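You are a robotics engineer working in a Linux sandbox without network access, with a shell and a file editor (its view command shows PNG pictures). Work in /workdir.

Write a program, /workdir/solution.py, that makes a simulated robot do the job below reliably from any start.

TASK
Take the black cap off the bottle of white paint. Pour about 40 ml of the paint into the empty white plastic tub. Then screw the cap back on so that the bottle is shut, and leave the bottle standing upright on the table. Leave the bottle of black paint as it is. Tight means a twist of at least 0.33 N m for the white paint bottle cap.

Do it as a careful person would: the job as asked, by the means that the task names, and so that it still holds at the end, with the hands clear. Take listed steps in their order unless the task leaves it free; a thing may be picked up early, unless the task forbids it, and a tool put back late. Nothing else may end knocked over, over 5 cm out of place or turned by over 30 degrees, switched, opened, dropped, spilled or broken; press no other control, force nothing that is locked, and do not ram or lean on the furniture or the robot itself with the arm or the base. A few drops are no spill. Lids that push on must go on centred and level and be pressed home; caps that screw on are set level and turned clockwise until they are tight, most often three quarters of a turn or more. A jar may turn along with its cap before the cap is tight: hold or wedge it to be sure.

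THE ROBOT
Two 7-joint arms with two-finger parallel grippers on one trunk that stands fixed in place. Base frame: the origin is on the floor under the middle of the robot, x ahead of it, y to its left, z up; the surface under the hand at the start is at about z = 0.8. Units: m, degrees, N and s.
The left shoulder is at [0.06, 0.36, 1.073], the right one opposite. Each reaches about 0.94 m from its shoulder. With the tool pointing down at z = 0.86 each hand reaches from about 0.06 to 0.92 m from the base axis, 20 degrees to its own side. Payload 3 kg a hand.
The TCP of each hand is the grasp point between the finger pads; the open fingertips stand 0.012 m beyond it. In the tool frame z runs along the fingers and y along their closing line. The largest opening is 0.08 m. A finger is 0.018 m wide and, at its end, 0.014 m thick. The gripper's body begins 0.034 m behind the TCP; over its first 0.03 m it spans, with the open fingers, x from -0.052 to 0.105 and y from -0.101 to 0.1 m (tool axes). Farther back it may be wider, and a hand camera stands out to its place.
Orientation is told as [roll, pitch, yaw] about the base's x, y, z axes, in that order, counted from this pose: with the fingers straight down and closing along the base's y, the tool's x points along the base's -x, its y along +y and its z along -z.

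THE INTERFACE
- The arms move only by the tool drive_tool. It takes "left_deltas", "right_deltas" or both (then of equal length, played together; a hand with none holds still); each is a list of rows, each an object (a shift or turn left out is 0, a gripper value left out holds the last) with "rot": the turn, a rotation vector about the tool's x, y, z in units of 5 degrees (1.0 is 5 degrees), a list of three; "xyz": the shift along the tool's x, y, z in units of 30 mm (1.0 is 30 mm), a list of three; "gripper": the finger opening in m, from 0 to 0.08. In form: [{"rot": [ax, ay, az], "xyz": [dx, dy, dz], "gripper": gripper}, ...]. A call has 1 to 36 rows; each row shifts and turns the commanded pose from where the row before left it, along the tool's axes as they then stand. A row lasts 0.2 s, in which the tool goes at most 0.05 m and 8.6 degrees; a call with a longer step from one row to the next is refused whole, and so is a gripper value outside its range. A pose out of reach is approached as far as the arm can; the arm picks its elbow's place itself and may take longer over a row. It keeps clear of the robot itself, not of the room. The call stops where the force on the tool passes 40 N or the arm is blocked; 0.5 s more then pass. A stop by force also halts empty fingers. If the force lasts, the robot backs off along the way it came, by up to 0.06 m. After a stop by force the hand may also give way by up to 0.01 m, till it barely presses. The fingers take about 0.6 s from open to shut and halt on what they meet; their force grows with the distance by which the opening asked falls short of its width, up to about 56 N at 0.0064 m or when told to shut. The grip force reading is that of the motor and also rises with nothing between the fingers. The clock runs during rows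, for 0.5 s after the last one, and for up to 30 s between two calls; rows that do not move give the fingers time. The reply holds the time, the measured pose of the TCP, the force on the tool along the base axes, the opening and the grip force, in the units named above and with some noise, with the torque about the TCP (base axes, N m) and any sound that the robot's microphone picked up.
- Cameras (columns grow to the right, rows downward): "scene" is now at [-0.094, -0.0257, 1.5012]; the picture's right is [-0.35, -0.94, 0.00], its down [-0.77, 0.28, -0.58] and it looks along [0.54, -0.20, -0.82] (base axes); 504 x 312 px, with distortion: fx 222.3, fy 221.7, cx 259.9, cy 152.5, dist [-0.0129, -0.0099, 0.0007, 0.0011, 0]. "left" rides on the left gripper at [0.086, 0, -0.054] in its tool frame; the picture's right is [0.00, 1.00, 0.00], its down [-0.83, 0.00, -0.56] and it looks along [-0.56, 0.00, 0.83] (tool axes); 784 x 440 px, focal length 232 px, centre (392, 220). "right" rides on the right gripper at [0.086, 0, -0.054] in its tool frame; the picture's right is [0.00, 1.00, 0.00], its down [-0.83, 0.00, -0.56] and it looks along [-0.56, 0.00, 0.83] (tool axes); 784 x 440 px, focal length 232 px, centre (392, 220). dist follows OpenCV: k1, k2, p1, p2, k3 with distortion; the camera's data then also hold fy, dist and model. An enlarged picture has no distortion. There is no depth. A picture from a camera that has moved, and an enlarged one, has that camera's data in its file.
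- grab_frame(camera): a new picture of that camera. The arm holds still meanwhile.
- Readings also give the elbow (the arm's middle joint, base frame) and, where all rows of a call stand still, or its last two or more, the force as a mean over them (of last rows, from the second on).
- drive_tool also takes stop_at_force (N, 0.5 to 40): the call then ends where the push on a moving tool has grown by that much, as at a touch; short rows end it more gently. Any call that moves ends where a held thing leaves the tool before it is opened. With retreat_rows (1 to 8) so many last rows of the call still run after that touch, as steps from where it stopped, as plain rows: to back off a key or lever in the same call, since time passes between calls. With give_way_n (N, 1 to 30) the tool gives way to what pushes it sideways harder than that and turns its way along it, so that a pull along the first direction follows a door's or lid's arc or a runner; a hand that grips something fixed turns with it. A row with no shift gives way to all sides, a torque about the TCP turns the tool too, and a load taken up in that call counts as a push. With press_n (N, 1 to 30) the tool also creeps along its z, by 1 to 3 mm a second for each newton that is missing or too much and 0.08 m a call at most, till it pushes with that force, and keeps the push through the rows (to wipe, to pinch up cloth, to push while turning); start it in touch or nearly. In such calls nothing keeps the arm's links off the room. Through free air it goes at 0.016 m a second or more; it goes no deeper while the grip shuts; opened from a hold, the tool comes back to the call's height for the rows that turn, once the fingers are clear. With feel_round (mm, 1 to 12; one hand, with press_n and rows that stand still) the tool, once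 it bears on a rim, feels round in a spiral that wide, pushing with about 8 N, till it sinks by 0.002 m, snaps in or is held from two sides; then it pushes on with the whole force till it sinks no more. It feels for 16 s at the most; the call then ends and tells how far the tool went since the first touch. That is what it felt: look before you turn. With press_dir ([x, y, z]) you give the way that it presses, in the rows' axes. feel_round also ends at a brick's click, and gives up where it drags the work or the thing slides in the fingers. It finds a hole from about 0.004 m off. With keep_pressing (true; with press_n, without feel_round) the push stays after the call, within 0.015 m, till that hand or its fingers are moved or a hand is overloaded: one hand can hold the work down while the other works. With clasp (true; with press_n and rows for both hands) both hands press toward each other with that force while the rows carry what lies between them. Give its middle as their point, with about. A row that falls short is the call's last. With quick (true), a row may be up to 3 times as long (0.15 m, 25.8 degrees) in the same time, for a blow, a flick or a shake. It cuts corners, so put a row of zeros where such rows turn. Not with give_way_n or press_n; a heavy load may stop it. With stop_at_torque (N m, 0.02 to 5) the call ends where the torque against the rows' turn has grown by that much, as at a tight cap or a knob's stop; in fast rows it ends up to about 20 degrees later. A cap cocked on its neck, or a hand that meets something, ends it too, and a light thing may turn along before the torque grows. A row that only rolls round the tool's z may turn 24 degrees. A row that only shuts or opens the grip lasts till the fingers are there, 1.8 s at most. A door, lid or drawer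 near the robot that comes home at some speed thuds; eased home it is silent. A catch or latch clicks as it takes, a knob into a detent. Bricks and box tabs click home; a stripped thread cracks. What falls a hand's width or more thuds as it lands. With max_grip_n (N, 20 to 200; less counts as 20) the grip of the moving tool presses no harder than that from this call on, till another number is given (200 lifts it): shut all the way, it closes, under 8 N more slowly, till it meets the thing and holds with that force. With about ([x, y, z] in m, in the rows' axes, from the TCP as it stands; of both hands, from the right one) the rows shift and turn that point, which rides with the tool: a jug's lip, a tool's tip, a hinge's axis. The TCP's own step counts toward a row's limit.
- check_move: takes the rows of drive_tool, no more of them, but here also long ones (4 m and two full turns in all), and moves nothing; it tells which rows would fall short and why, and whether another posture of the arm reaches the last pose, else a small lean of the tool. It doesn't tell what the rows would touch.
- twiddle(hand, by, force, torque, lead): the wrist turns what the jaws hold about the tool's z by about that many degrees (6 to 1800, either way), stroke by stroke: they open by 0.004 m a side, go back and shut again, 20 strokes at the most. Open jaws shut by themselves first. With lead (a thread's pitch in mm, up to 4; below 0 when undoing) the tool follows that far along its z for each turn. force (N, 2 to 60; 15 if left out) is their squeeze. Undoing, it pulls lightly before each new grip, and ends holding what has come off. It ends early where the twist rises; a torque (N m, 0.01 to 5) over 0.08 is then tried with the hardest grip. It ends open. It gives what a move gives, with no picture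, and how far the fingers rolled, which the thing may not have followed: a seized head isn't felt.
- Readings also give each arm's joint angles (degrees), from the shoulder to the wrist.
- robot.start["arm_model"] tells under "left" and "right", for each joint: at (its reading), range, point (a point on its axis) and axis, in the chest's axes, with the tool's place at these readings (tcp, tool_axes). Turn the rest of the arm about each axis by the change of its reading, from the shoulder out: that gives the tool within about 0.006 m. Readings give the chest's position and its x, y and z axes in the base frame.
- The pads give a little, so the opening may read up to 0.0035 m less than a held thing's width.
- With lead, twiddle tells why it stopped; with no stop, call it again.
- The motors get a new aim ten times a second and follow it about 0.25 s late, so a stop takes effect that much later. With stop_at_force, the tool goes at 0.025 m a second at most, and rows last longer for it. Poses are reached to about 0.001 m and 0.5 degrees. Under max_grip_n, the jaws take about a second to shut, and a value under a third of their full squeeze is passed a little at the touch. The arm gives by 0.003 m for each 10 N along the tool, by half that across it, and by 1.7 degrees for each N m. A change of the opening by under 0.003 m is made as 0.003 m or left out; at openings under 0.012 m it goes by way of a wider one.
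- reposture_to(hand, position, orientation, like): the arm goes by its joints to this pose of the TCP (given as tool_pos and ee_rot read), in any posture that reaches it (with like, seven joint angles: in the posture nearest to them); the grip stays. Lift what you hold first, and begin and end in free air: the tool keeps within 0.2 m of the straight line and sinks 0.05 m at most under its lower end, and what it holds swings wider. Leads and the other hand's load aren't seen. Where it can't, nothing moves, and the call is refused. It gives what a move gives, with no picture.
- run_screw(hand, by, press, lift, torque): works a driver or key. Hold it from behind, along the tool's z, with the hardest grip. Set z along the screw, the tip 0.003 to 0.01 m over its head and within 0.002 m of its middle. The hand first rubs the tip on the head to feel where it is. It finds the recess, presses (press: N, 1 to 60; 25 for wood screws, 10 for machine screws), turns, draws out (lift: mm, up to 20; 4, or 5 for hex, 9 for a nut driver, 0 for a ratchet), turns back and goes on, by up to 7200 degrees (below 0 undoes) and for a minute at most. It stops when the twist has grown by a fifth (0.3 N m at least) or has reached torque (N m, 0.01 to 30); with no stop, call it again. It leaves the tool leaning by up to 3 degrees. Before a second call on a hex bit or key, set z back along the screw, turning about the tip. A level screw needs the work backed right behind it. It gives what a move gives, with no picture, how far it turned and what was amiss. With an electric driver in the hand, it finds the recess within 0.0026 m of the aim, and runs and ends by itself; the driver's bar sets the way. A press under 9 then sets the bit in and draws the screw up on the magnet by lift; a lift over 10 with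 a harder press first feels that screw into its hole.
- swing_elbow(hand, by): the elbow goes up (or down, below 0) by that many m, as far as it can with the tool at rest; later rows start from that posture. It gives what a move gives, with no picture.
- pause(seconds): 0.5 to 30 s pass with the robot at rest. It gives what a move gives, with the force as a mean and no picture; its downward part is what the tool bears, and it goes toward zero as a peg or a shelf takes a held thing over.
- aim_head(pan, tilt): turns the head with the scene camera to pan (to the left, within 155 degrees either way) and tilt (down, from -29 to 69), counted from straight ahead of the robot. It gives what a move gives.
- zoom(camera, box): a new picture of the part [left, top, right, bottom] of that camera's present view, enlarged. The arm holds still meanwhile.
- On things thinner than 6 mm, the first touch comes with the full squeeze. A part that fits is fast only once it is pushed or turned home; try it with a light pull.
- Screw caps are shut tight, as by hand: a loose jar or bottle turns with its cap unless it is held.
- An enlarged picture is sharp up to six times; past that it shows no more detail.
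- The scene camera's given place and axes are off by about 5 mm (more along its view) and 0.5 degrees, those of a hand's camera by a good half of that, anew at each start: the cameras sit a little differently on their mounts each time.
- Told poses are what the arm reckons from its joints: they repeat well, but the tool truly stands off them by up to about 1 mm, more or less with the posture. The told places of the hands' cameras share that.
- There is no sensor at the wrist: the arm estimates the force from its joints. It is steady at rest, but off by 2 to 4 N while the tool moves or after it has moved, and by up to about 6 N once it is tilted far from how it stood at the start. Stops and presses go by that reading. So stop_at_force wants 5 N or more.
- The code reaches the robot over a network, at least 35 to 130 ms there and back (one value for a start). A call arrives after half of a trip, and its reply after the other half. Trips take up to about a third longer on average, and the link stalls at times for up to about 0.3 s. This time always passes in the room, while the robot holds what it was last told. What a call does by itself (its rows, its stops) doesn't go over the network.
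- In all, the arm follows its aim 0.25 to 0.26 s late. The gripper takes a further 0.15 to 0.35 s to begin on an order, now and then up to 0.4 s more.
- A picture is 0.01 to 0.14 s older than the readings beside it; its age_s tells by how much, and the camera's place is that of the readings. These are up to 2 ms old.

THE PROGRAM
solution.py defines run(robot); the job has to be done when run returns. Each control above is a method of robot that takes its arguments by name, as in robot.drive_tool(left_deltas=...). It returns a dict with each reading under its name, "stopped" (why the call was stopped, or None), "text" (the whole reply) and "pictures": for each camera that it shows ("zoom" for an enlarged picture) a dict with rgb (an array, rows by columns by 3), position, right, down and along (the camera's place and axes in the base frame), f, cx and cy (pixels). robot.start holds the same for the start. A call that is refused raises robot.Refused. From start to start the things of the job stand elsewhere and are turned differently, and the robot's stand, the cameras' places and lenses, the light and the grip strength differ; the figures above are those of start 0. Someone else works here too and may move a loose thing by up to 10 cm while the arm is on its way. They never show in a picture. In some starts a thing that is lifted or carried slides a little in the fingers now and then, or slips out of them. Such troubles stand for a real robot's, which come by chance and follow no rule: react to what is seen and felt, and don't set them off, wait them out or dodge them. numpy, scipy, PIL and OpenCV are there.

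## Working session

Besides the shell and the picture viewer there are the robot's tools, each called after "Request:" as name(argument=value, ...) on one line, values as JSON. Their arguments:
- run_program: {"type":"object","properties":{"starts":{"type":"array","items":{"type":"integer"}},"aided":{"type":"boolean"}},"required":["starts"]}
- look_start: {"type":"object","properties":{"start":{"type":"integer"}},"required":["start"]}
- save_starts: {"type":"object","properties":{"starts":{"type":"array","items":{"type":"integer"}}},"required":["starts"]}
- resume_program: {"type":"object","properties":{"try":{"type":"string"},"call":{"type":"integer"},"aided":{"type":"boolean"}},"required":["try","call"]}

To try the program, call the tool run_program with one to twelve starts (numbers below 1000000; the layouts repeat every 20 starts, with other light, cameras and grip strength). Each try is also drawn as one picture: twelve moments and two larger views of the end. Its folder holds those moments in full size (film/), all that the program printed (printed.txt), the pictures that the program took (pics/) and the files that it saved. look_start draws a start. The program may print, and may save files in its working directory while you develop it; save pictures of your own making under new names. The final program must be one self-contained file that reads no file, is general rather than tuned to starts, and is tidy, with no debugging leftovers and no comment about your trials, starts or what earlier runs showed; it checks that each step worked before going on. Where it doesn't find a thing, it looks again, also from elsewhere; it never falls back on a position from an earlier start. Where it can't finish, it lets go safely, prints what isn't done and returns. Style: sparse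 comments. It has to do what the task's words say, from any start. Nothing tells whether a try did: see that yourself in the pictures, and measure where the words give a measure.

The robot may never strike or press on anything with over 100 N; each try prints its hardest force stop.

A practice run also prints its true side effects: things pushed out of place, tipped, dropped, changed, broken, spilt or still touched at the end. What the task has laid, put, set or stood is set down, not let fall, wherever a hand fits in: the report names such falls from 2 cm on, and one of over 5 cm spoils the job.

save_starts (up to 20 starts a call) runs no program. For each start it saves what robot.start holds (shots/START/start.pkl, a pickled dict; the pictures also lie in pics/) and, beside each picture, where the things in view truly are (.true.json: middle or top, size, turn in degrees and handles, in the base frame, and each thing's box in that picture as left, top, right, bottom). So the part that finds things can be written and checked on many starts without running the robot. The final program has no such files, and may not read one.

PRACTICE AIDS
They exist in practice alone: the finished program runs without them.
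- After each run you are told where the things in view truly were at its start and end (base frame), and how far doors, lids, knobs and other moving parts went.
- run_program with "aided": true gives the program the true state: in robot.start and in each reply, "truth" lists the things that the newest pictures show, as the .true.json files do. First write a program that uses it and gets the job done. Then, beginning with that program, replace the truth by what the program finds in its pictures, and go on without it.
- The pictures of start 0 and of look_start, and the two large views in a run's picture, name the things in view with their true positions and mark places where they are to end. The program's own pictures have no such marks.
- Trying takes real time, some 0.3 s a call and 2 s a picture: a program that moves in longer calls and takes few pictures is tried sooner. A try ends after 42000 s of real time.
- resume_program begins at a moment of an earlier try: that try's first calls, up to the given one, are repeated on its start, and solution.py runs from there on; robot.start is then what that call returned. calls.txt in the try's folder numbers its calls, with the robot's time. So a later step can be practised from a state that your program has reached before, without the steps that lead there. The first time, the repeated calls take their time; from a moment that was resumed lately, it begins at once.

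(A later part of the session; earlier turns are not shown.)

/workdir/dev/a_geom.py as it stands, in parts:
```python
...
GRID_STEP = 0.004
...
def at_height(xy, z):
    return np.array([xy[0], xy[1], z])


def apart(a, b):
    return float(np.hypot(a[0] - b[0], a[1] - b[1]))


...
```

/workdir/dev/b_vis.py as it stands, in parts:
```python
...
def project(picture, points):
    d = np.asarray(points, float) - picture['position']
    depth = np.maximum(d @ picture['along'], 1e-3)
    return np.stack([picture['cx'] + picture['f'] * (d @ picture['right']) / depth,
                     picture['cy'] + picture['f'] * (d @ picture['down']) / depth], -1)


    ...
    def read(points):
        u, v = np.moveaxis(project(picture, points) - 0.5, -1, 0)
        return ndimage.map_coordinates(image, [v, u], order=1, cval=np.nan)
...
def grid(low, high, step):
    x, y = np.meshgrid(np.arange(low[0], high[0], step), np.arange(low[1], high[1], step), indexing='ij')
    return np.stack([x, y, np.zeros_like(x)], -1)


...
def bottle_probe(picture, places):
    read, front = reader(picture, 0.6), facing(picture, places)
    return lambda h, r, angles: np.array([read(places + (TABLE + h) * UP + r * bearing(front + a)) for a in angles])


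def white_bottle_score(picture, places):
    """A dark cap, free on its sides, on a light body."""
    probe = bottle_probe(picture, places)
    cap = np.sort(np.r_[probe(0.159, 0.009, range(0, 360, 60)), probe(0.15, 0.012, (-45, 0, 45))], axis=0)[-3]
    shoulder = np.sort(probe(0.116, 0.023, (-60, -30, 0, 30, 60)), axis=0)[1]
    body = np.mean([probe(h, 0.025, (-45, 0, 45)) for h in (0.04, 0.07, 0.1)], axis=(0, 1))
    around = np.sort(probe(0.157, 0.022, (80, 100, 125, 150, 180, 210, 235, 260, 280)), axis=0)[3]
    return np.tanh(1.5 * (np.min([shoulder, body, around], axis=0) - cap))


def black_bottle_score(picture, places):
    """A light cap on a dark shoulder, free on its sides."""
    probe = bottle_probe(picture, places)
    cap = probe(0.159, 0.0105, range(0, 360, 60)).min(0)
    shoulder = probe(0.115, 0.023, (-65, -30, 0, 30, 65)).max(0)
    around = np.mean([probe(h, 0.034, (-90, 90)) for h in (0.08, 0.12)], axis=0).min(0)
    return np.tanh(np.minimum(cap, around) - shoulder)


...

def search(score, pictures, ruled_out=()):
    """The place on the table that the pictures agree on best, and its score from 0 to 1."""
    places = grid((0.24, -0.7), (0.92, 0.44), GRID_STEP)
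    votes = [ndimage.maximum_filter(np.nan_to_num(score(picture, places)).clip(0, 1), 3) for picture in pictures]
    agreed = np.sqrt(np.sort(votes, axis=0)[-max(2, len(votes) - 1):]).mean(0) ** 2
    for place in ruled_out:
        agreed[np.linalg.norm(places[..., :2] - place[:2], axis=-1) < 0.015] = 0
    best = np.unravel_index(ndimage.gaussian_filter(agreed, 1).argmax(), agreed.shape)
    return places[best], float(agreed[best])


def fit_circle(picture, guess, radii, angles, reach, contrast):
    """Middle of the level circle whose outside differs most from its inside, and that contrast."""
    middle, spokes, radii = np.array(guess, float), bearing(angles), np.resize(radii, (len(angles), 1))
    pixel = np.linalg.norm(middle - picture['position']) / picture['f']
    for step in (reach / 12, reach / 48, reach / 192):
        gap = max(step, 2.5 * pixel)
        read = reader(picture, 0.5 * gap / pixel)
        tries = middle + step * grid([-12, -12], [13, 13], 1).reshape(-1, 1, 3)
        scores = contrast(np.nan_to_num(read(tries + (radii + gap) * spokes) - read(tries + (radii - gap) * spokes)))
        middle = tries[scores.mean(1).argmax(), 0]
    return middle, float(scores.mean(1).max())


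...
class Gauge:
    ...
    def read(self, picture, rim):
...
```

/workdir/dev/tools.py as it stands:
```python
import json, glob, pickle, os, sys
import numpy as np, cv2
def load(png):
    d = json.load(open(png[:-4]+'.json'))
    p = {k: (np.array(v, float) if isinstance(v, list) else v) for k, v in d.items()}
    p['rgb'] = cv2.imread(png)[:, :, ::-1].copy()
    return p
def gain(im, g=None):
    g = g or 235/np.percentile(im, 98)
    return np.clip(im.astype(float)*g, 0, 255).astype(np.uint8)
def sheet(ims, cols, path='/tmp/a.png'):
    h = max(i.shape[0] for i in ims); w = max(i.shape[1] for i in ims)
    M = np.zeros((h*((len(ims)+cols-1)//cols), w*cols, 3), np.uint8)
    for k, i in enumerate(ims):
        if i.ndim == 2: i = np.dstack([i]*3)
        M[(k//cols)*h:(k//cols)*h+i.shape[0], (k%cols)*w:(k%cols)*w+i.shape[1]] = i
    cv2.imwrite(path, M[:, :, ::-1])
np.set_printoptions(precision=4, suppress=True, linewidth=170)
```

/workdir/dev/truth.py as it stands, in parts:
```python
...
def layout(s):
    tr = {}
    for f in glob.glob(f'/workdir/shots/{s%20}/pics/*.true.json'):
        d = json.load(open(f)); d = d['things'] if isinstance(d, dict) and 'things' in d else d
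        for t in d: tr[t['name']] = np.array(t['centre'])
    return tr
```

Request:
run_program(starts=[100,101,102,103,104,105,106,107,108,109], aided=true)

```text
start 100: the program ran to its end; ended at 37 s after 28 calls; force stops 0; side effects: white bottle/cap is still touched; picture: runs/018_start100/film.png
truly, at the start (base frame, m): white paint bottle middle [0.521, 0.023, 0.878], turned -103.0 degrees; used mixing tub middle [0.668, -0.184, 0.854], turned 22.0 degrees; black paint bottle middle [0.579, -0.338, 0.878], turned 132.0 degrees; black paint bottle cap middle [0.579, -0.338, 0.951], turned 132.0 degrees; white paint bottle cap middle [0.521, 0.023, 0.951], turned -103.0 degrees; empty paper cup middle [0.69, 0.4, 0.839], turned -90.0 degrees
truly, at the end (base frame, m): white paint bottle middle [0.523, 0.022, 1.093], turned -103.0 degrees; used mixing tub middle [0.668, -0.184, 0.854], turned 22.0 degrees; black paint bottle middle [0.579, -0.338, 0.878], turned 132.0 degrees; white paint bottle cap middle [0.523, 0.022, 1.167], turned -103.0 degrees; black paint bottle cap middle [0.579, -0.338, 0.951], turned 132.0 degrees; foam brush middle [0.725, 0.124, 0.809], turned -130.0 degrees; upturned paper cup middle [0.822, 0.064, 0.839], turned 87.0 degrees

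start 101: the program ran to its end; ended at 36 s after 30 calls; force stops 0; side effects: white bottle/cap is still touched; picture: runs/018_start101/film.png
truly, at the start (base frame, m): white paint bottle middle [0.489, 0.005, 0.878], turned 114.0 degrees; used mixing tub middle [0.731, -0.328, 0.854], turned -84.0 degrees; black paint bottle middle [0.453, -0.538, 0.878], turned -39.0 degrees; white paint bottle cap middle [0.489, 0.005, 0.951], turned 114.0 degrees; black paint bottle cap middle [0.453, -0.538, 0.951], turned -39.0 degrees
truly, at the end (base frame, m): white paint bottle middle [0.489, 0.005, 1.091], turned 114.0 degrees; used mixing tub middle [0.731, -0.328, 0.854], turned -84.0 degrees; black paint bottle middle [0.453, -0.538, 0.878], turned -39.0 degrees; white paint bottle cap middle [0.489, 0.006, 1.165], turned 114.0 degrees; black paint bottle cap middle [0.453, -0.538, 0.951], turned -39.0 degrees; foam brush middle [0.725, 0.074, 0.809], turned -130.0 degrees

start 102: the program ran to its end; ended at 37 s after 28 calls; force stops 0; side effects: white bottle/cap is still touched; picture: runs/018_start102/film.png
truly, at the start (base frame, m): white paint bottle middle [0.473, 0.059, 0.878], turned -21.0 degrees; used mixing tub middle [0.496, -0.091, 0.854], turned 36.0 degrees; black paint bottle middle [0.626, -0.29, 0.878], turned -166.0 degrees; black paint bottle cap middle [0.626, -0.29, 0.951], turned -166.0 degrees; white paint bottle cap middle [0.473, 0.059, 0.951], turned -21.0 degrees; empty paper cup middle [0.69, 0.4, 0.839], turned -90.0 degrees; foam brush middle [0.725, 0.124, 0.809], turned -130.0 degrees; foam brush head middle [0.785, 0.194, 0.811]
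truly, at the end (base frame, m): white paint bottle middle [0.472, 0.06, 1.092], turned -21.0 degrees; used mixing tub middle [0.496, -0.091, 0.854], turned 36.0 degrees; black paint bottle middle [0.626, -0.29, 0.878], turned -166.0 degrees; white paint bottle cap middle [0.473, 0.06, 1.165], turned -21.0 degrees; black paint bottle cap middle [0.626, -0.29, 0.951], turned -166.0 degrees; foam brush middle [0.725, 0.124, 0.809], turned -130.0 degrees

start 103: the program ran to its end; ended at 39 s after 30 calls; force stops 0; side effects: white bottle/cap is still touched; picture: runs/018_start103/film.png
truly, at the start (base frame, m): white paint bottle middle [0.57, 0.134, 0.878], turned 5.0 degrees; used mixing tub middle [0.541, -0.166, 0.854], turned -50.0 degrees; black paint bottle middle [0.467, -0.414, 0.878], turned -164.0 degrees; white paint bottle cap middle [0.57, 0.134, 0.951], turned 5.0 degrees; black paint bottle cap middle [0.467, -0.414, 0.951], turned -164.0 degrees; empty paper cup middle [0.74, 0.4, 0.839], turned -90.0 degrees; empty paper cup middle [0.755, 0.5, 0.839], turned -20.0 degrees
truly, at the end (base frame, m): white paint bottle middle [0.57, 0.134, 1.092], turned 5.0 degrees; used mixing tub middle [0.541, -0.166, 0.854], turned -50.0 degrees; black paint bottle middle [0.467, -0.414, 0.878], turned -164.0 degrees; white paint bottle cap middle [0.57, 0.134, 1.165], turned 5.0 degrees; black paint bottle cap middle [0.467, -0.414, 0.951], turned -164.0 degrees; foam brush middle [0.775, 0.124, 0.809], turned -130.0 degrees; upturned paper cup middle [0.872, 0.064, 0.839], turned 87.0 degrees

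start 104: the program ran to its end; ended at 36 s after 28 calls; force stops 0; side effects: white bottle/cap is still touched; picture: runs/018_start104/film.png
truly, at the start (base frame, m): white paint bottle middle [0.563, -0.017, 0.878], turned -154.0 degrees; used mixing tub middle [0.517, -0.166, 0.854], turned -34.0 degrees; black paint bottle middle [0.501, -0.502, 0.878], turned -58.0 degrees; white paint bottle cap middle [0.563, -0.017, 0.951], turned -154.0 degrees; black paint bottle cap middle [0.501, -0.502, 0.951], turned -58.0 degrees
truly, at the end (base frame, m): white paint bottle middle [0.563, -0.017, 1.092], turned -154.0 degrees; used mixing tub middle [0.517, -0.166, 0.854], turned -34.0 degrees; black paint bottle middle [0.501, -0.502, 0.878], turned -58.0 degrees; white paint bottle cap middle [0.563, -0.017, 1.166], turned -154.0 degrees; black paint bottle cap middle [0.501, -0.502, 0.951], turned -58.0 degrees; foam brush middle [0.775, 0.074, 0.809], turned -130.0 degrees

start 105: the program crashed; ended at 24 s after 18 calls; force stops 0; side effects: none; picture: runs/018_start105/film.png
truly, at the start (base frame, m): white paint bottle middle [0.537, 0.088, 0.878], turned -44.0 degrees; used mixing tub middle [0.565, -0.225, 0.854], turned 122.0 degrees; black paint bottle middle [0.631, -0.713, 0.878], turned 34.0 degrees; white paint bottle cap middle [0.537, 0.088, 0.951], turned -44.0 degrees; empty paper cup middle [0.69, 0.3, 0.839], turned -90.0 degrees
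truly, at the end (base frame, m): white paint bottle middle [0.537, 0.088, 0.878], turned -44.0 degrees; used mixing tub middle [0.565, -0.225, 0.854], turned 122.0 degrees; black paint bottle middle [0.631, -0.713, 0.878], turned 34.0 degrees; black paint bottle cap middle [0.631, -0.713, 0.951], turned 34.0 degrees; white paint bottle cap middle [0.537, 0.088, 0.951], turned -44.0 degrees
Traceback (most recent call last):
  File "solution.py", line 832, in run
    job.pick_up()
    ~~~~~~~~~~~^^
  File "solution.py", line 787, in g
    try: r = f(self, *a, **k)
             ~^^^^^^^^^^^^^^^
  File "solution.py", line 520, in pick_up
    self.move('left', at_height(place, 1.08), DOWNWARD)
    ~~~~~~~~~^^^^^^^^^^^^^^^^^^^^^^^^^^^^^^^^^^^^^^^^^^
  File "solution.py", line 830, in <lambda>
    job.move = lambda hand, *a, **k: None if hand == 'right' else Job.move(job, hand, *a, **k)
                                                                  ~~~~~~~~^^^^^^^^^^^^^^^^^^^^
  File "solution.py", line 325, in move
    raise GiveUp(f'the {hand} hand did not get where it should ({stopped})')
<run_path>.GiveUp: the left hand did not get where it should (None)

start 106: the program ran to its end; ended at 62 s after 44 calls; force stops 0; side effects: white bottle/cap is still touched; picture: runs/018_start106/film.png
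truly, at the start (base frame, m): white paint bottle middle [0.673, 0.252, 0.878], turned 10.0 degrees; used mixing tub middle [0.557, -0.089, 0.854], turned -28.0 degrees; black paint bottle middle [0.512, -0.294, 0.878], turned 93.0 degrees; white paint bottle cap middle [0.673, 0.252, 0.951], turned 10.0 degrees; black paint bottle cap middle [0.512, -0.294, 0.951], turned 93.0 degrees
truly, at the end (base frame, m): white paint bottle middle [0.673, 0.251, 1.092], turned 10.0 degrees; used mixing tub middle [0.557, -0.089, 0.854], turned -28.0 degrees; black paint bottle middle [0.512, -0.294, 0.878], turned 93.0 degrees; white paint bottle cap middle [0.673, 0.251, 1.165], turned 10.0 degrees; black paint bottle cap middle [0.512, -0.294, 0.951], turned 93.0 degrees; empty paper cup middle [0.74, 0.35, 0.839], turned -90.0 degrees; empty paper cup middle [0.755, 0.45, 0.839], turned -20.0 degrees; foam brush head middle [0.835, 0.144, 0.811]; foam brush middle [0.775, 0.074, 0.809], turned -130.0 degrees; empty paper cup middle [0.865, 0.41, 0.839], turned 50.0 degrees; upturned paper cup middle [0.872, 0.014, 0.839], turned 87.0 degrees

start 107: the program crashed; ended at 42 s after 32 calls; force stops 0; side effects: none; picture: runs/018_start107/film.png
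truly, at the start (base frame, m): white paint bottle middle [0.602, 0.28, 0.878], turned 139.0 degrees; used mixing tub middle [0.689, -0.152, 0.854], turned -87.0 degrees; black paint bottle middle [0.69, -0.313, 0.878], turned -115.0 degrees; white paint bottle cap middle [0.602, 0.28, 0.951], turned 139.0 degrees; black paint bottle cap middle [0.69, -0.313, 0.951], turned -115.0 degrees
truly, at the end (base frame, m): white paint bottle middle [0.598, 0.281, 0.878], turned 138.0 degrees; used mixing tub middle [0.689, -0.152, 0.854], turned -87.0 degrees; black paint bottle middle [0.69, -0.313, 0.878], turned -115.0 degrees; white paint bottle cap middle [0.598, 0.282, 0.952], turned 138.0 degrees; black paint bottle cap middle [0.69, -0.313, 0.951], turned -115.0 degrees; empty paper cup middle [0.74, 0.35, 0.839], turned -90.0 degrees; empty paper cup middle [0.755, 0.45, 0.839], turned -20.0 degrees; foam brush head middle [0.835, 0.144, 0.811]; empty paper cup middle [0.865, 0.41, 0.839], turned 50.0 degrees; foam brush middle [0.775, 0.074, 0.809], turned -130.0 degrees; upturned paper cup middle [0.872, 0.014, 0.839], turned 87.0 degrees
Traceback (most recent call last):
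  File "solution.py", line 832, in run
    job.pick_up()
    ~~~~~~~~~~~^^
  File "solution.py", line 787, in g
    try: r = f(self, *a, **k)
             ~^^^^^^^^^^^^^^^
  File "solution.py", line 524, in pick_up
    elif self.lift_by_cap(ring):
         ~~~~~~~~~~~~~~~~^^^^^^
  File "solution.py", line 787, in g
    try: r = f(self, *a, **k)
             ~^^^^^^^^^^^^^^^
  File "solution.py", line 542, in lift_by_cap
    self.move('left', at_height(self.ring, 1.17), speed=0.12)
    ~~~~~~~~~^^^^^^^^^^^^^^^^^^^^^^^^^^^^^^^^^^^^^^^^^^^^^^^^
  File "solution.py", line 830, in <lambda>
    job.move = lambda hand, *a, **k: None if hand == 'right' else Job.move(job, hand, *a, **k)
                                                                  ~~~~~~~~^^^^^^^^^^^^^^^^^^^^
  File "solution.py", line 325, in move
    raise GiveUp(f'the {hand} hand did not get where it should ({stopped})')
<run_path>.GiveUp: the left hand did not get where it should (stopped in row 7 (left hand): the held thing left the tool; the commanded pose is now the measured one)

start 108: the program ran to its end; ended at 40 s after 30 calls; force stops 0; side effects: white bottle/cap is still touched; picture: runs/018_start108/film.png
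truly, at the start (base frame, m): white paint bottle middle [0.368, -0.131, 0.878], turned 156.0 degrees; used mixing tub middle [0.541, -0.163, 0.854], turned 112.0 degrees; black paint bottle middle [0.511, -0.489, 0.878], turned -37.0 degrees; black paint bottle cap middle [0.511, -0.489, 0.951], turned -37.0 degrees; white paint bottle cap middle [0.368, -0.131, 0.951], turned 156.0 degrees
truly, at the end (base frame, m): white paint bottle middle [0.368, -0.131, 1.091], turned 156.0 degrees; used mixing tub middle [0.541, -0.163, 0.854], turned 112.0 degrees; black paint bottle middle [0.511, -0.489, 0.878], turned -37.0 degrees; white paint bottle cap middle [0.368, -0.131, 1.165], turned 156.0 degrees; black paint bottle cap middle [0.511, -0.489, 0.951], turned -37.0 degrees

start 109: the program ran to its end; ended at 38 s after 30 calls; force stops 0; side effects: white bottle/cap is still touched; picture: runs/018_start109/film.png
truly, at the start (base frame, m): white paint bottle middle [0.452, -0.117, 0.878], turned -44.0 degrees; used mixing tub middle [0.542, -0.315, 0.854], turned -172.0 degrees; black paint bottle middle [0.562, -0.676, 0.878], turned 14.0 degrees; black paint bottle cap middle [0.562, -0.676, 0.951], turned 14.0 degrees; white paint bottle cap middle [0.452, -0.117, 0.951], turned -45.0 degrees; upturned paper cup middle [0.79, -0.586, 0.839], turned 89.0 degrees
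truly, at the end (base frame, m): white paint bottle middle [0.453, -0.117, 1.093], turned -45.0 degrees; used mixing tub middle [0.542, -0.315, 0.854], turned -172.0 degrees; black paint bottle middle [0.562, -0.676, 0.878], turned 14.0 degrees; white paint bottle cap middle [0.453, -0.117, 1.166], turned -45.0 degrees; black paint bottle cap middle [0.562, -0.676, 0.951], turned 14.0 degrees; foam brush middle [0.675, 0.024, 0.809], turned -130.0 degrees
```

```bash
cd /workdir; for s in 105 106 107; do echo == $s; grep -v truth runs/018_start$s/log.txt | cut -c1-260; done; tail -12 runs/018_start107/calls.txt; grep -h -e MOVED runs/018*/log.txt; grep -h "^grip (left 0 35" runs/018*/log.txt | cut -c1-120; grep -h "search" runs/018*/log.txt
```

```text
== 105
grip (left 0.08) -> 0.08 | t 15.8 w 0.08 0.08 L [ 499.2  200.3 1329.4] yaw 0 F [0.7, 0.1, -0.6] Tz 0.05 -0.75 
   search (white_bottle_score ({} {}) ()) -> ([ 580. -528.    0.] 0.9901)
pick_up RAISED GiveUp('the left hand did not get where it should (None)') t 23.5 w 0.08 0.08 L [ 517.8 -233.2 1195.6] yaw 0 F [1.7, 0.8, -0.3] Tz -0.05 -0.4 
== 106
grip (left 0.08) -> 0.0801 | t 17.0 w 0.0801 0.0801 L [ 500.1  199.8 1329.4] yaw 0 F [-2.3, 0.0, 2.2] Tz 0.02 -0.23 
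   search (white_bottle_score ({} {}) ()) -> ([664. 248.   0.] 0.6706)
   search (white_bottle_score ({} {} {}) ()) -> ([ 508. -256.    0.] 0.7889)
   fit_ring ({} [ 508. -256.  939.] 0.025) -> ([ 495.2 -283.3  939. ] 0.271)
   call 20 drive_tool [] t 27.9 w 0.0801 0.0801 L [ 508.8 -255.8 1100. ] yaw 0 F [-2.4, -2.1, -0.2] Tz 0.09 -0.35  
grip (left 0.08) -> 0.0801 | t 28.7 w 0.0801 0.0801 L [ 508.4 -255.8 1100.1] yaw 0 F [-2.0, -1.7, 0.2] Tz 0.07 -0.36 
   search (white_bottle_score ({} {}) ([ 508. -256.    0.])) -> ([648. 308.   0.] 0.6498)
   search (white_bottle_score ({} {} {}) ([ 508. -256.    0.])) -> ([648. 308.   0.] 0.6498)
   search (white_bottle_score ({} {} {} {}) ([ 508. -256.    0.])) -> ([664. 244.   0.] 0.5714)
   fit_ring ({} [664. 244. 939.] 0.025) -> ([672.5 250.3 939. ] 0.908)
   fit_ring ({} [672.5 250.3 939. ] 0.02) -> ([671.9 250.1 939. ] 0.8715)
   fit_ring ({} [672.5 250.3 939. ] 0.02) -> ([677.2 253.7 939. ] 0.951)
   call 37 drive_tool [] t 51.1 w 0.0801 0.0801 L [674.4 251.9 971.9] yaw -180 F [-1.4, -1.6, 2.1] Tz 0.06 -0.04  
   call 38 drive_tool [] t 51.9 w 0.0801 0.0801 L [674.2 252.4 970.5] yaw -180 F [-1.8, -1.1, 2.5] Tz 0.03 -0.06  
   call 39 drive_tool [] t 52.8 w 0.0801 0.0801 L [674.3 252.4 970.5] yaw -180 F [-1.8, -1.2, 2.5] Tz 0.02 -0.05  
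   fit_ring ({} [677.2 253.7 939. ] 0.012) -> ([676.4 253.6 939. ] 0.9289)
grip (left 0 35) -> 0.0299 | t 57.2 w 0.0299 0.0801 tle/l [-2 -1 78] t0 y10 cap/l [-2  0  4] t0 y10 L [674.9 251.1 956.5] yaw -180 F [0.7, -0.8, 1.6] Tz 0.12 -0.14 
lift_by_cap ([672.5 250.3 939. ]) -> True | t 61.6 w 0.0299 0.0801 tle/l [-2  0 78] t0 y10 cap/l [-2  0  5] t0 y10 L [ 675.1  251.1 1170.2] yaw -180 F [-2.5, -1.0, -1.3] Tz 0.04 -0.15 
pick_up () -> None | t 61.6 w 0.0299 0.0801 tle/l [-2  0 78] t0 y10 cap/l [-2  0  5] t0 y10 L [ 675.1  251.1 1170.2] yaw -180 F [-2.5, -1.0, -1.3] Tz 0.04 -0.15 
== 107
grip (left 0.08) -> 0.0799 | t 17.2 w 0.0799 0.0799 L [ 500.6  200.9 1329.7] yaw -0 F [-0.2, -1.4, -0.9] Tz -0.2 -0.62 
   search (white_bottle_score ({} {}) ()) -> ([596. 280.   0.] 0.6453)
   search (white_bottle_score ({} {} {}) ()) -> ([600. 280.   0.] 0.7281)
   fit_ring ({} [600. 280. 939.] 0.025) -> ([602.1 281.7 939. ] 0.9096)
   fit_ring ({} [602.1 281.7 939. ] 0.02) -> ([601.4 281.9 939. ] 0.8845)
   fit_ring ({} [602.1 281.7 939. ] 0.02) -> ([603.6 281.4 939. ] 0.9425)
   call 25 drive_tool [] t 32.1 w 0.0799 0.0799 L [602.3 282.3 971.9] yaw -180 F [0.9, 0.6, 0.2] Tz -0.01 -0.56  
   fit_ring ({} [603.6 281.4 939. ] 0.012) -> ([603.7 281.2 939. ] 0.9401)
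grip (left 0 35) -> 0.03 | t 38.1 w 0.03 0.0799 tle/l [-1  1 78] t0 y139 cap/l [-1  1  4] t0 y139 L [602.7 281.4 955.7] yaw -180 F [0.3, -0.3, 1.1] Tz 0.0 -0.54 
   call 32 drive_tool [] t 41.5 w 0.0153 0.0799 tle/l [ -2   2 206] t1 y138 cap/l [ -1   3 132] t1 y138 L [ 602.1  281.2 1083.7] yaw -180 F [-1.5, 0.9, -0.1] Tz 0.11 -0.54 stopped in row 7 (left hand): the held thing left the tool;  
lift_by_cap RAISED GiveUp('the left hand did not get where it should (stopped in row 7 (left hand): the held thing left the tool; the commanded pose is now the measured one)') t 41.5 w 0.0153 0.0799 tle/l [ -2   2 206] t1 y138 cap/l [ -1   3 132] t1 y138 L [ 6
pick_up RAISED GiveUp('the left hand did not get where it should (stopped in row 7 (left hand): the held thing left the tool; the commanded pose is now the measured one)') t 41.5 w 0.0153 0.0799 tle/l [ -2   2 206] t1 y138 cap/l [ -1   3 132] t1 y138 L [ 602.1
21 28.0 s zoom
22 30.5 s drive_tool
23 31.2 s drive_tool
24 31.3 s zoom
25 32.1 s drive_tool
26 32.9 s drive_tool
27 33.6 s drive_tool
28 35.0 s drive_tool
29 35.1 s zoom
30 38.1 s drive_tool
31 39.6 s drive_tool
32 41.5 s drive_tool
grip (left 0 35) -> 0.0296 | t 32.9 w 0.0296 0.08 tle/l [ 1  0 77] t0 y-103 cap/l [1 0 3] t0 y-103 L [520.3  23.2 955.4]
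grip (left 0 35) -> 0.0299 | t 32.1 w 0.0299 0.08 tle/l [-1  0 79] t0 y114 cap/l [-1  0  5] t0 y114 L [489.7   5.1 956.6
grip (left 0 35) -> 0.0297 | t 32.5 w 0.0297 0.08 tle/l [-1  1 79] t0 y-21 cap/l [-1  0  5] t0 y-21 L [473.5  59.6 957.1
grip (left 0 35) -> 0.0296 | t 34.6 w 0.0296 0.08 tle/l [-1  0 78] t0 y5 cap/l [0 0 5] t0 y5 L [570.4 133.9 955.6] yaw -
grip (left 0 35) -> 0.0296 | t 31.7 w 0.0296 0.08 tle/l [ 1  0 78] t0 y-154 cap/l [1 0 4] t0 y-154 L [562.1 -17.2 956. ]
grip (left 0 35) -> 0.0299 | t 57.2 w 0.0299 0.0801 tle/l [-2 -1 78] t0 y10 cap/l [-2  0  4] t0 y10 L [674.9 251.1 956.5
grip (left 0 35) -> 0.03 | t 38.1 w 0.03 0.0799 tle/l [-1  1 78] t0 y139 cap/l [-1  1  4] t0 y139 L [602.7 281.4 955.7] 
grip (left 0 35) -> 0.0295 | t 35.2 w 0.0295 0.0801 tle/l [ 0  1 79] t0 y156 cap/l [0 0 5] t0 y156 L [ 367.6 -130.3  957
grip (left 0 35) -> 0.0298 | t 33.3 w 0.0298 0.08 tle/l [ 1 -1 77] t0 y-44 cap/l [ 1 -1  3] t0 y-44 L [ 451.4 -117.5  95
   search (white_bottle_score ({} {}) ()) -> ([516.  20.   0.] 0.9311)
   search (white_bottle_score ({} {}) ()) -> ([492.   4.   0.] 0.9515)
   search (white_bottle_score ({} {}) ()) -> ([472.  60.   0.] 0.9181)
   search (white_bottle_score ({} {}) ()) -> ([652. 344.   0.] 0.6301)
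   search (white_bottle_score ({} {} {}) ()) -> ([572. 132.   0.] 0.9366)
   search (white_bottle_score ({} {}) ()) -> ([560. -16.   0.] 0.9482)
   search (white_bottle_score ({} {}) ()) -> ([ 580. -528.    0.] 0.9901)
   search (white_bottle_score ({} {}) ()) -> ([664. 248.   0.] 0.6706)
   search (white_bottle_score ({} {} {}) ()) -> ([ 508. -256.    0.] 0.7889)
   search (white_bottle_score ({} {}) ([ 508. -256.    0.])) -> ([648. 308.   0.] 0.6498)
   search (white_bottle_score ({} {} {}) ([ 508. -256.    0.])) -> ([648. 308.   0.] 0.6498)
   search (white_bottle_score ({} {} {} {}) ([ 508. -256.    0.])) -> ([664. 244.   0.] 0.5714)
   search (white_bottle_score ({} {}) ()) -> ([596. 280.   0.] 0.6453)
   search (white_bottle_score ({} {} {}) ()) -> ([600. 280.   0.] 0.7281)
   search (white_bottle_score ({} {}) ()) -> ([ 368. -136.    0.] 0.9252)
   search (white_bottle_score ({} {}) ()) -> ([ 456. -120.    0.] 0.969)
```

View /workdir/runs/018_start107/film.png

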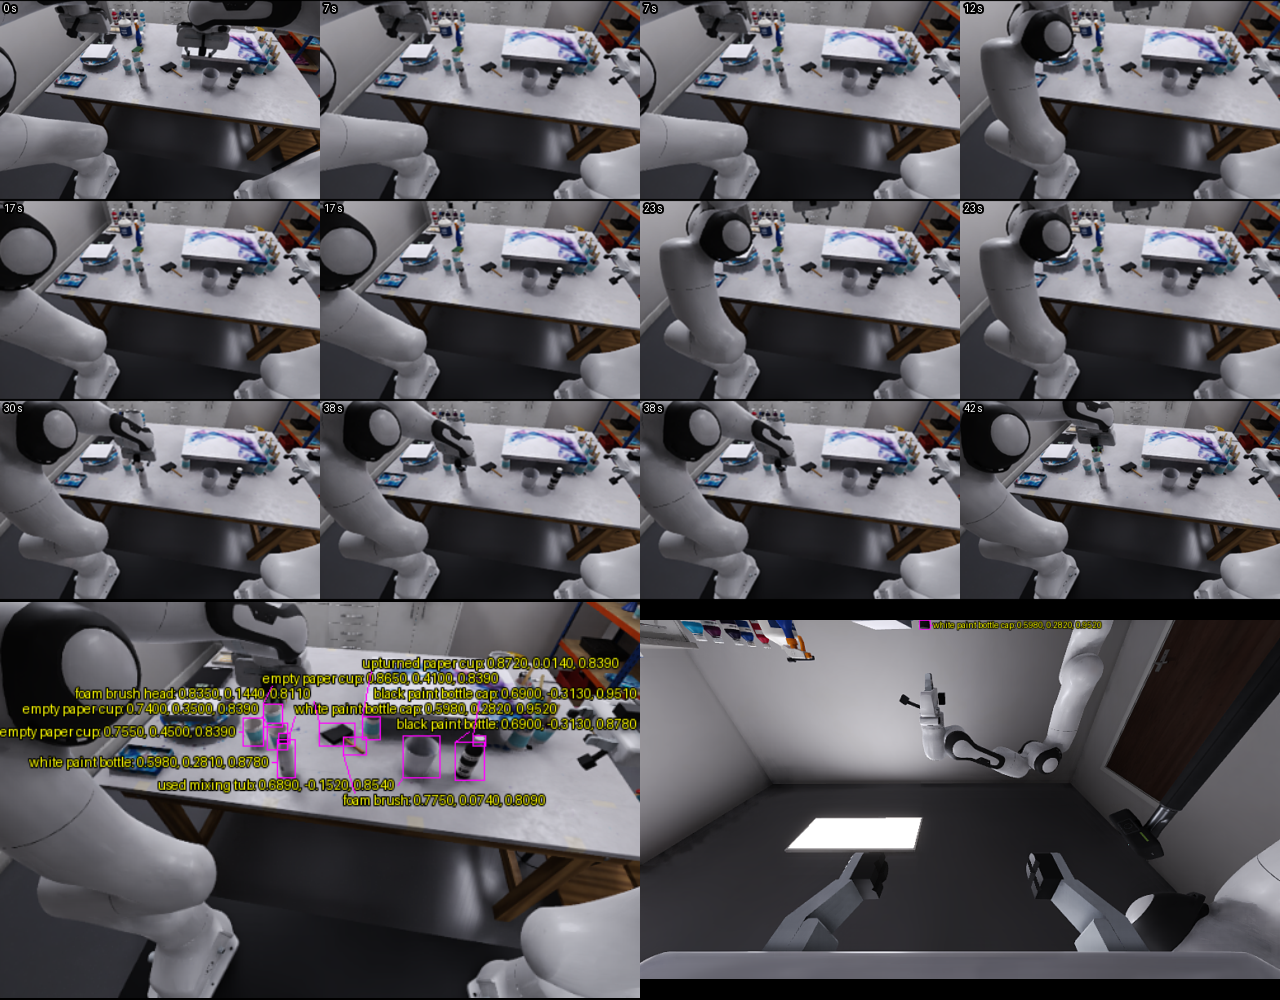

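```bash
cd /workdir; cat > /tmp/t3.py <<'E'
import sys, time, re; sys.path.insert(0,'dev')
from tools import *; from truth import layout
for f in ('a_geom','b_vis'): exec(open(f'dev/{f}.py').read())
crops=[]
def crop(pic,p,txt):
    u,v=project(pic,at_height(p,0.93)).astype(int); im=np.pad(gain(pic['rgb']),((40,40),(40,40),(0,0)))
    u,v=np.clip(u,0,783),np.clip(v,0,439); c=cv2.resize(im[v:v+80,u:u+80],(160,160)); q=(project(pic,at_height(p,0.959))-[u,v])*2+80
    cv2.circle(c,tuple(int(x) for x in q),3,(255,0,0),1); cv2.putText(c,txt,(2,14),0,0.45,(255,255,0)); return c
for d in sys.argv[1:]:
    s=int(d.split('start')[1]); tr=layout(s)['white paint bottle']
    P=[load(x) for x in sorted(glob.glob(d+'/pics/*left.png')) if '000_' not in x][:4][::-1]
    places=grid((0.24, -0.7), (0.92, 0.44),0.004); far=np.linalg.norm(places[...,:2]-tr[:2],axis=-1)>0.02
    p2,v2=search(lambda a,b: white_bottle_score(a,b)*far,P[:2])
    for q in (tr,p2):
        near=np.linalg.norm(places[...,:2]-q[:2],axis=-1)<0.01
        for pic in P: crops.append(crop(pic,q,'%d %.2f'%(s,np.nan_to_num(white_bottle_score(pic,places))[near].max())))
sheet(crops,8)
E
python3 /tmp/t3.py runs/018_start10{3,5,6,7,0,8}
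```

```text
(no output)
```

View /tmp/a.png

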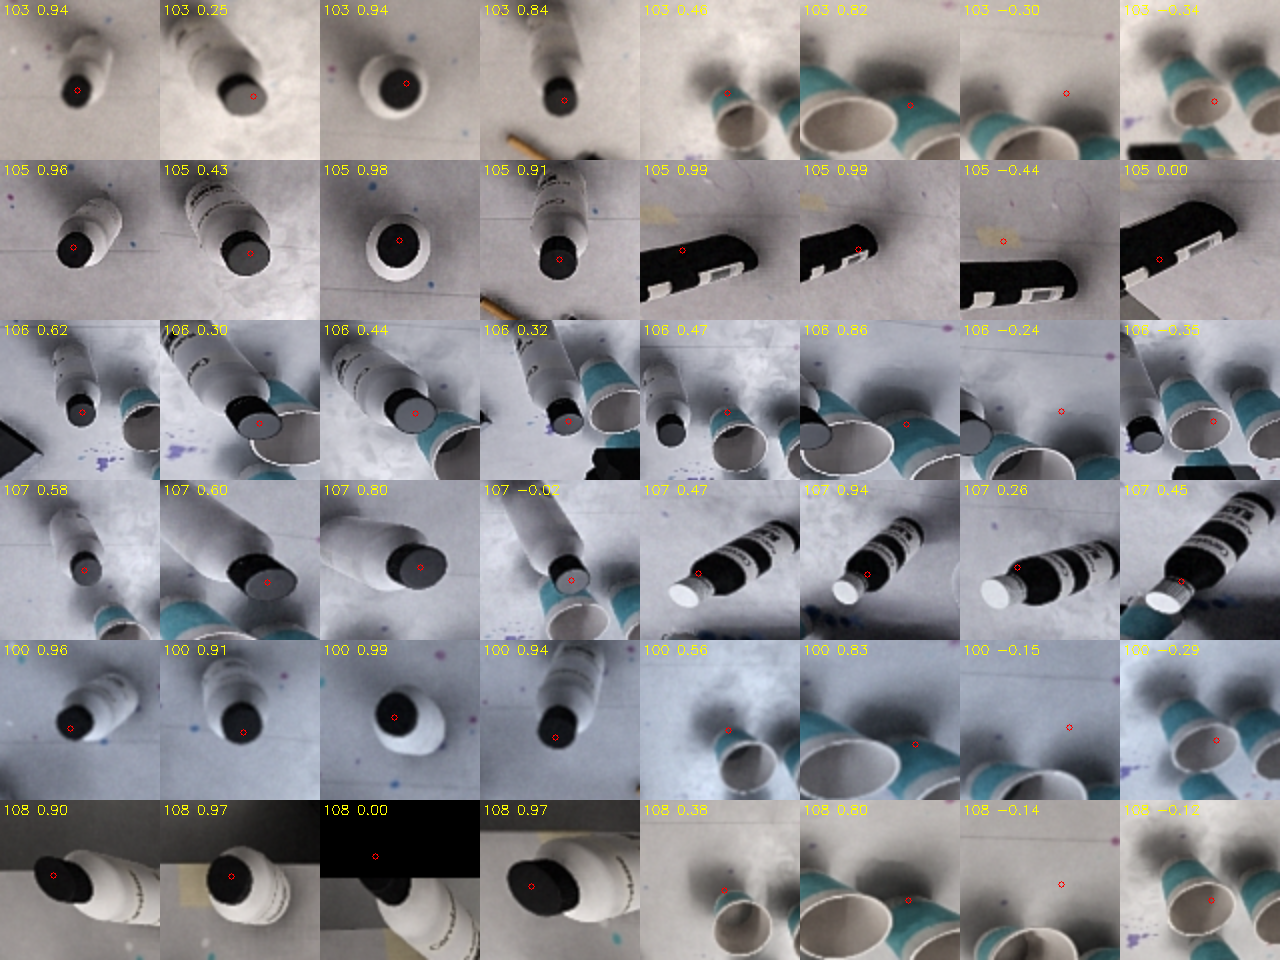

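```bash
cd /workdir; python3 - <<'E'
p='dev/b_vis.py'; s=open(p).read()
old=s[s.index('def white_bottle_score'):s.index('def black_bottle_score')]
new='''def white_bottle_score(picture, places):
    """A black cap on a light body. Only the cap's side counts, as its top may shine."""
    probe = bottle_probe(picture, places)
    cap = probe(0.15, 0.0135, (-45, 0, 45)).max(0)
    shoulder = np.sort(probe(0.116, 0.023, (-60, -30, 0, 30, 60)), axis=0)[1]
    body = np.mean([probe(h, 0.025, (-45, 0, 45)) for h in (0.04, 0.07, 0.1)], axis=(0, 1))
    around = np.sort(probe(0.155, 0.022, (80, 100, 125, 150, 180, 210, 235, 260, 280)), axis=0)[3]
    return np.tanh(np.min([shoulder, body, around + 0.3], axis=0) - cap)


'''
s=s.replace(old,new)
old=s[s.index('def search('):s.index('def fit_circle')]
new='''def search(score, pictures, area, ruled_out=()):
    """The place on the table that all pictures but one agree on best, and its score from 0 to 1."""
    places = grid(*area, GRID_STEP)
    votes = [ndimage.maximum_filter(np.nan_to_num(score(picture, places)).clip(0, 1), 3) for picture in pictures]
    agreed = np.sqrt(np.sort(votes, axis=0)[1:]).mean(0) ** 2
    for place in ruled_out:
        agreed[np.linalg.norm(places[..., :2] - place[:2], axis=-1) < 0.015] = 0
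    best = np.unravel_index(ndimage.gaussian_filter(agreed, 1).argmax(), agreed.shape)
    return places[best], float(agreed[best])


'''
s=s.replace(old,new); open(p,'w').write(s)
E
cat > /tmp/t4.py <<'E'
import sys, time, re; sys.path.insert(0,'dev')
from tools import *; from truth import layout
for f in ('a_geom','b_vis'): exec(open(f'dev/{f}.py').read())
for d in sys.argv[1:]:
    s=int(d.split('start')[1]); tr=layout(s)
    P=[load(x) for x in sorted(glob.glob(d+'/pics/*left.png')) if '000_' not in x][:4]
    out=[]; t=time.time(); A=((0.24,-0.6),(0.9,0.44))
    for name,sc in (('white paint bottle',white_bottle_score),('used mixing tub',tub_score),('black paint bottle',black_bottle_score)):
        p,v=search(sc,P,A); q=tr.get(name,p)
        places=grid(*A,0.004); far=np.linalg.norm(places[...,:2]-q[:2],axis=-1)>0.03
        p2,v2=search(lambda a,b: sc(a,b)*far,P,A)
        near=np.linalg.norm(places[...,:2]-q[:2],axis=-1)<0.012
        each=[np.nan_to_num(sc(pic,places))[near].max() if near.any() else 0 for pic in P]
        out.append('%s err %3.0f s %.2f 2nd %.2f %s'%(name[:5],1000*apart(p,q),v,v2,np.round(each,1)))
    print(d[5:],*out,sep=' | ')
E
python3 /tmp/t4.py runs/018_*
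```

```text
018_start100 | white err   3 s 0.91 2nd 0.82 [0.9 1.  0.8 0.9] | used  err   4 s 0.78 2nd 0.38 [0.8 0.9 0.7 0.4] | black err   4 s 0.97 2nd 0.32 [1. 1. 1. 1.]
018_start101 | white err   3 s 0.92 2nd 0.51 [0.9 1.  0.8 0.9] | used  err   4 s 0.92 2nd 0.31 [0.7 0.9 1.  0.9] | black err   7 s 0.42 2nd 0.40 [0.  0.9 1.  0. ]
018_start102 | white err 346 s 0.87 2nd 0.87 [0.8 1.  0.7 0.9] | used  err   3 s 0.95 2nd 0.38 [0.8 1.  1.1 0.9] | black err   3 s 0.96 2nd 0.42 [1.  0.9 0.9 1. ]
018_start103 | white err   6 s 0.82 2nd 0.73 [0.8 0.8 0.9 0.7] | used  err   4 s 0.95 2nd 0.34 [0.7 1.  1.  0.9] | black err   8 s 0.87 2nd 0.39 [1.  0.8 0.8 0.7]
018_start104 | white err   3 s 0.92 2nd 0.76 [0.9 0.9 0.9 0.9] | used  err   2 s 0.95 2nd 0.38 [0.8 1.  1.  0.9] | black err   2 s 0.97 2nd 0.37 [0. 1. 1. 1.]
018_start105 | white err   5 s 0.89 2nd 0.74 [0.9 0.9 0.8 0.8] | used  err   8 s 0.92 2nd 0.27 [0.9 0.9 1.  0.9] | black err 248 s 0.40 2nd 0.40 [0 0 0 0]
018_start106 | white err   3 s 0.95 2nd 0.80 [1.  0.9 0.9 0.9] | used  err   4 s 0.99 2nd 0.29 [0.9 1.  1.1 1. ] | black err  11 s 0.97 2nd 0.51 [1.  0.9 1.  1. ]
018_start107 | white err   2 s 0.92 2nd 0.88 [0.9 0.9 0.9 0.8] | used  err   5 s 0.87 2nd 0.26 [0.6 1.1 0.7 1. ] | black err   7 s 0.97 2nd 0.49 [1. 1. 1. 1.]
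018_start108 | white err   9 s 0.86 2nd 0.74 [0.9 0.  0.8 0.9] | used  err   1 s 0.92 2nd 0.33 [0.7 0.9 0.9 0.9] | black err   1 s 0.97 2nd 0.44 [1. 1. 1. 1.]
018_start109 | white err   5 s 0.93 2nd 0.70 [0.9 1.  0.9 0.9] | used  err   6 s 0.96 2nd 0.34 [0.8 1.  0.9 1. ] | black err 254 s 0.40 2nd 0.40 [0 0 0 0]
```

```bash
cd /workdir; cat > /tmp/t5.py <<'E'
import sys, time, re; sys.path.insert(0,'dev')
from tools import *; from truth import layout
for f in ('a_geom','b_vis'): exec(open(f'dev/{f}.py').read())
def mk(k,off,flank,gainv=1.0):
    def sc(picture, places):
        probe = bottle_probe(picture, places)
        cap = probe(0.15, 0.0135, (-45, 0, 45)).max(0)
        shoulder = np.sort(probe(0.116, 0.023, (-60, -30, 0, 30, 60)), axis=0)[1]
        body = np.mean([probe(h, 0.025, (-45, 0, 45)) for h in (0.04, 0.07, 0.1)], axis=(0, 1))
        around = np.sort(probe(0.155, 0.022, (80, 100, 125, 150, 180, 210, 235, 260, 280)), axis=0)[k]
        t=[shoulder, body, around + off]
        if flank==1: t.append(probe(0.138,0.0215,(-85,85)).min(0))
        if flank==2: t.append(np.max([probe(h,0.0215,(-90,90)) for h in (0.128,0.14,0.155)],axis=0).min(0))
        if flank==3: t.append(probe(0.159,0.009,(90,180,270)).max(0)*-1+2*np.minimum(shoulder,body))
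        return np.tanh(gainv*(np.min(t, axis=0) - cap))
    return sc
V=[(3,0,0),(1,0,0),(1,0.3,0),(3,0.3,1),(3,0.3,2),(2,0,2)]
print(V)
for d in sys.argv[1:]:
    s=int(d.split('start')[1]); tr=layout(s); q=tr['white paint bottle']; K=tr.get('black paint bottle',q*0)
    P=[load(x) for x in sorted(glob.glob(d+'/pics/*left.png')) if '000_' not in x][:4]
    A=((0.24,-0.34),(0.82,0.42)); out=[]
    places=grid(*A,0.004); far=np.linalg.norm(places[...,:2]-q[:2],axis=-1)>0.03
    for v in V:
        sc=mk(*v)
        p,a=search(lambda a,b: sc(a,b)*~far,P,A); p2,b=search(lambda a,b: sc(a,b)*far,P,A)
        out.append('%.2f/%.2f k%3.0f'%(a,b,1000*apart(p2,K)))
    print(d[5:],*out,sep=' | ')
E
python3 /tmp/t5.py runs/018_*
```

```text
[(3, 0, 0), (1, 0, 0), (1, 0.3, 0), (3, 0.3, 1), (3, 0.3, 2), (2, 0, 2)]
018_start100 | 0.90/0.82 k 30 | 0.90/0.82 k 30 | 0.91/0.83 k 32 | 0.88/0.58 k 41 | 0.89/0.82 k 30 | 0.89/0.82 k 30
018_start101 | 0.91/0.35 k656 | 0.90/0.30 k652 | 0.92/0.49 k671 | 0.90/0.35 k378 | 0.91/0.40 k375 | 0.91/0.30 k652
018_start102 | 0.89/0.87 k 35 | 0.86/0.83 k 35 | 0.88/0.84 k 35 | 0.89/0.53 k 40 | 0.89/0.86 k 32 | 0.87/0.86 k 32
018_start103 | 0.82/0.58 k305 | 0.82/0.38 k303 | 0.82/0.61 k302 | 0.82/0.18 k775 | 0.82/0.63 k103 | 0.82/0.29 k306
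018_start104 | 0.92/0.63 k390 | 0.92/0.47 k386 | 0.92/0.67 k386 | 0.91/0.16 k819 | 0.92/0.43 k386 | 0.92/0.41 k386
018_start105 | 0.87/0.59 k554 | 0.86/0.34 k544 | 0.88/0.59 k544 | 0.89/0.22 k560 | 0.89/0.56 k553 | 0.87/0.40 k544
018_start106 | 0.95/0.80 k 18 | 0.94/0.80 k 18 | 0.95/0.80 k 18 | 0.95/0.49 k 31 | 0.95/0.80 k 25 | 0.95/0.80 k 22
018_start107 | 0.92/0.88 k 31 | 0.89/0.88 k 31 | 0.91/0.88 k 31 | 0.91/0.52 k 39 | 0.92/0.87 k 25 | 0.92/0.87 k 25
018_start108 | 0.79/0.60 k377 | 0.78/0.36 k374 | 0.85/0.56 k374 | 0.84/0.20 k817 | 0.86/0.50 k378 | 0.78/0.30 k374
018_start109 | 0.92/0.45 k416 | 0.91/0.24 k416 | 0.93/0.51 k416 | 0.91/0.25 k428 | 0.92/0.52 k424 | 0.91/0.29 k416
```

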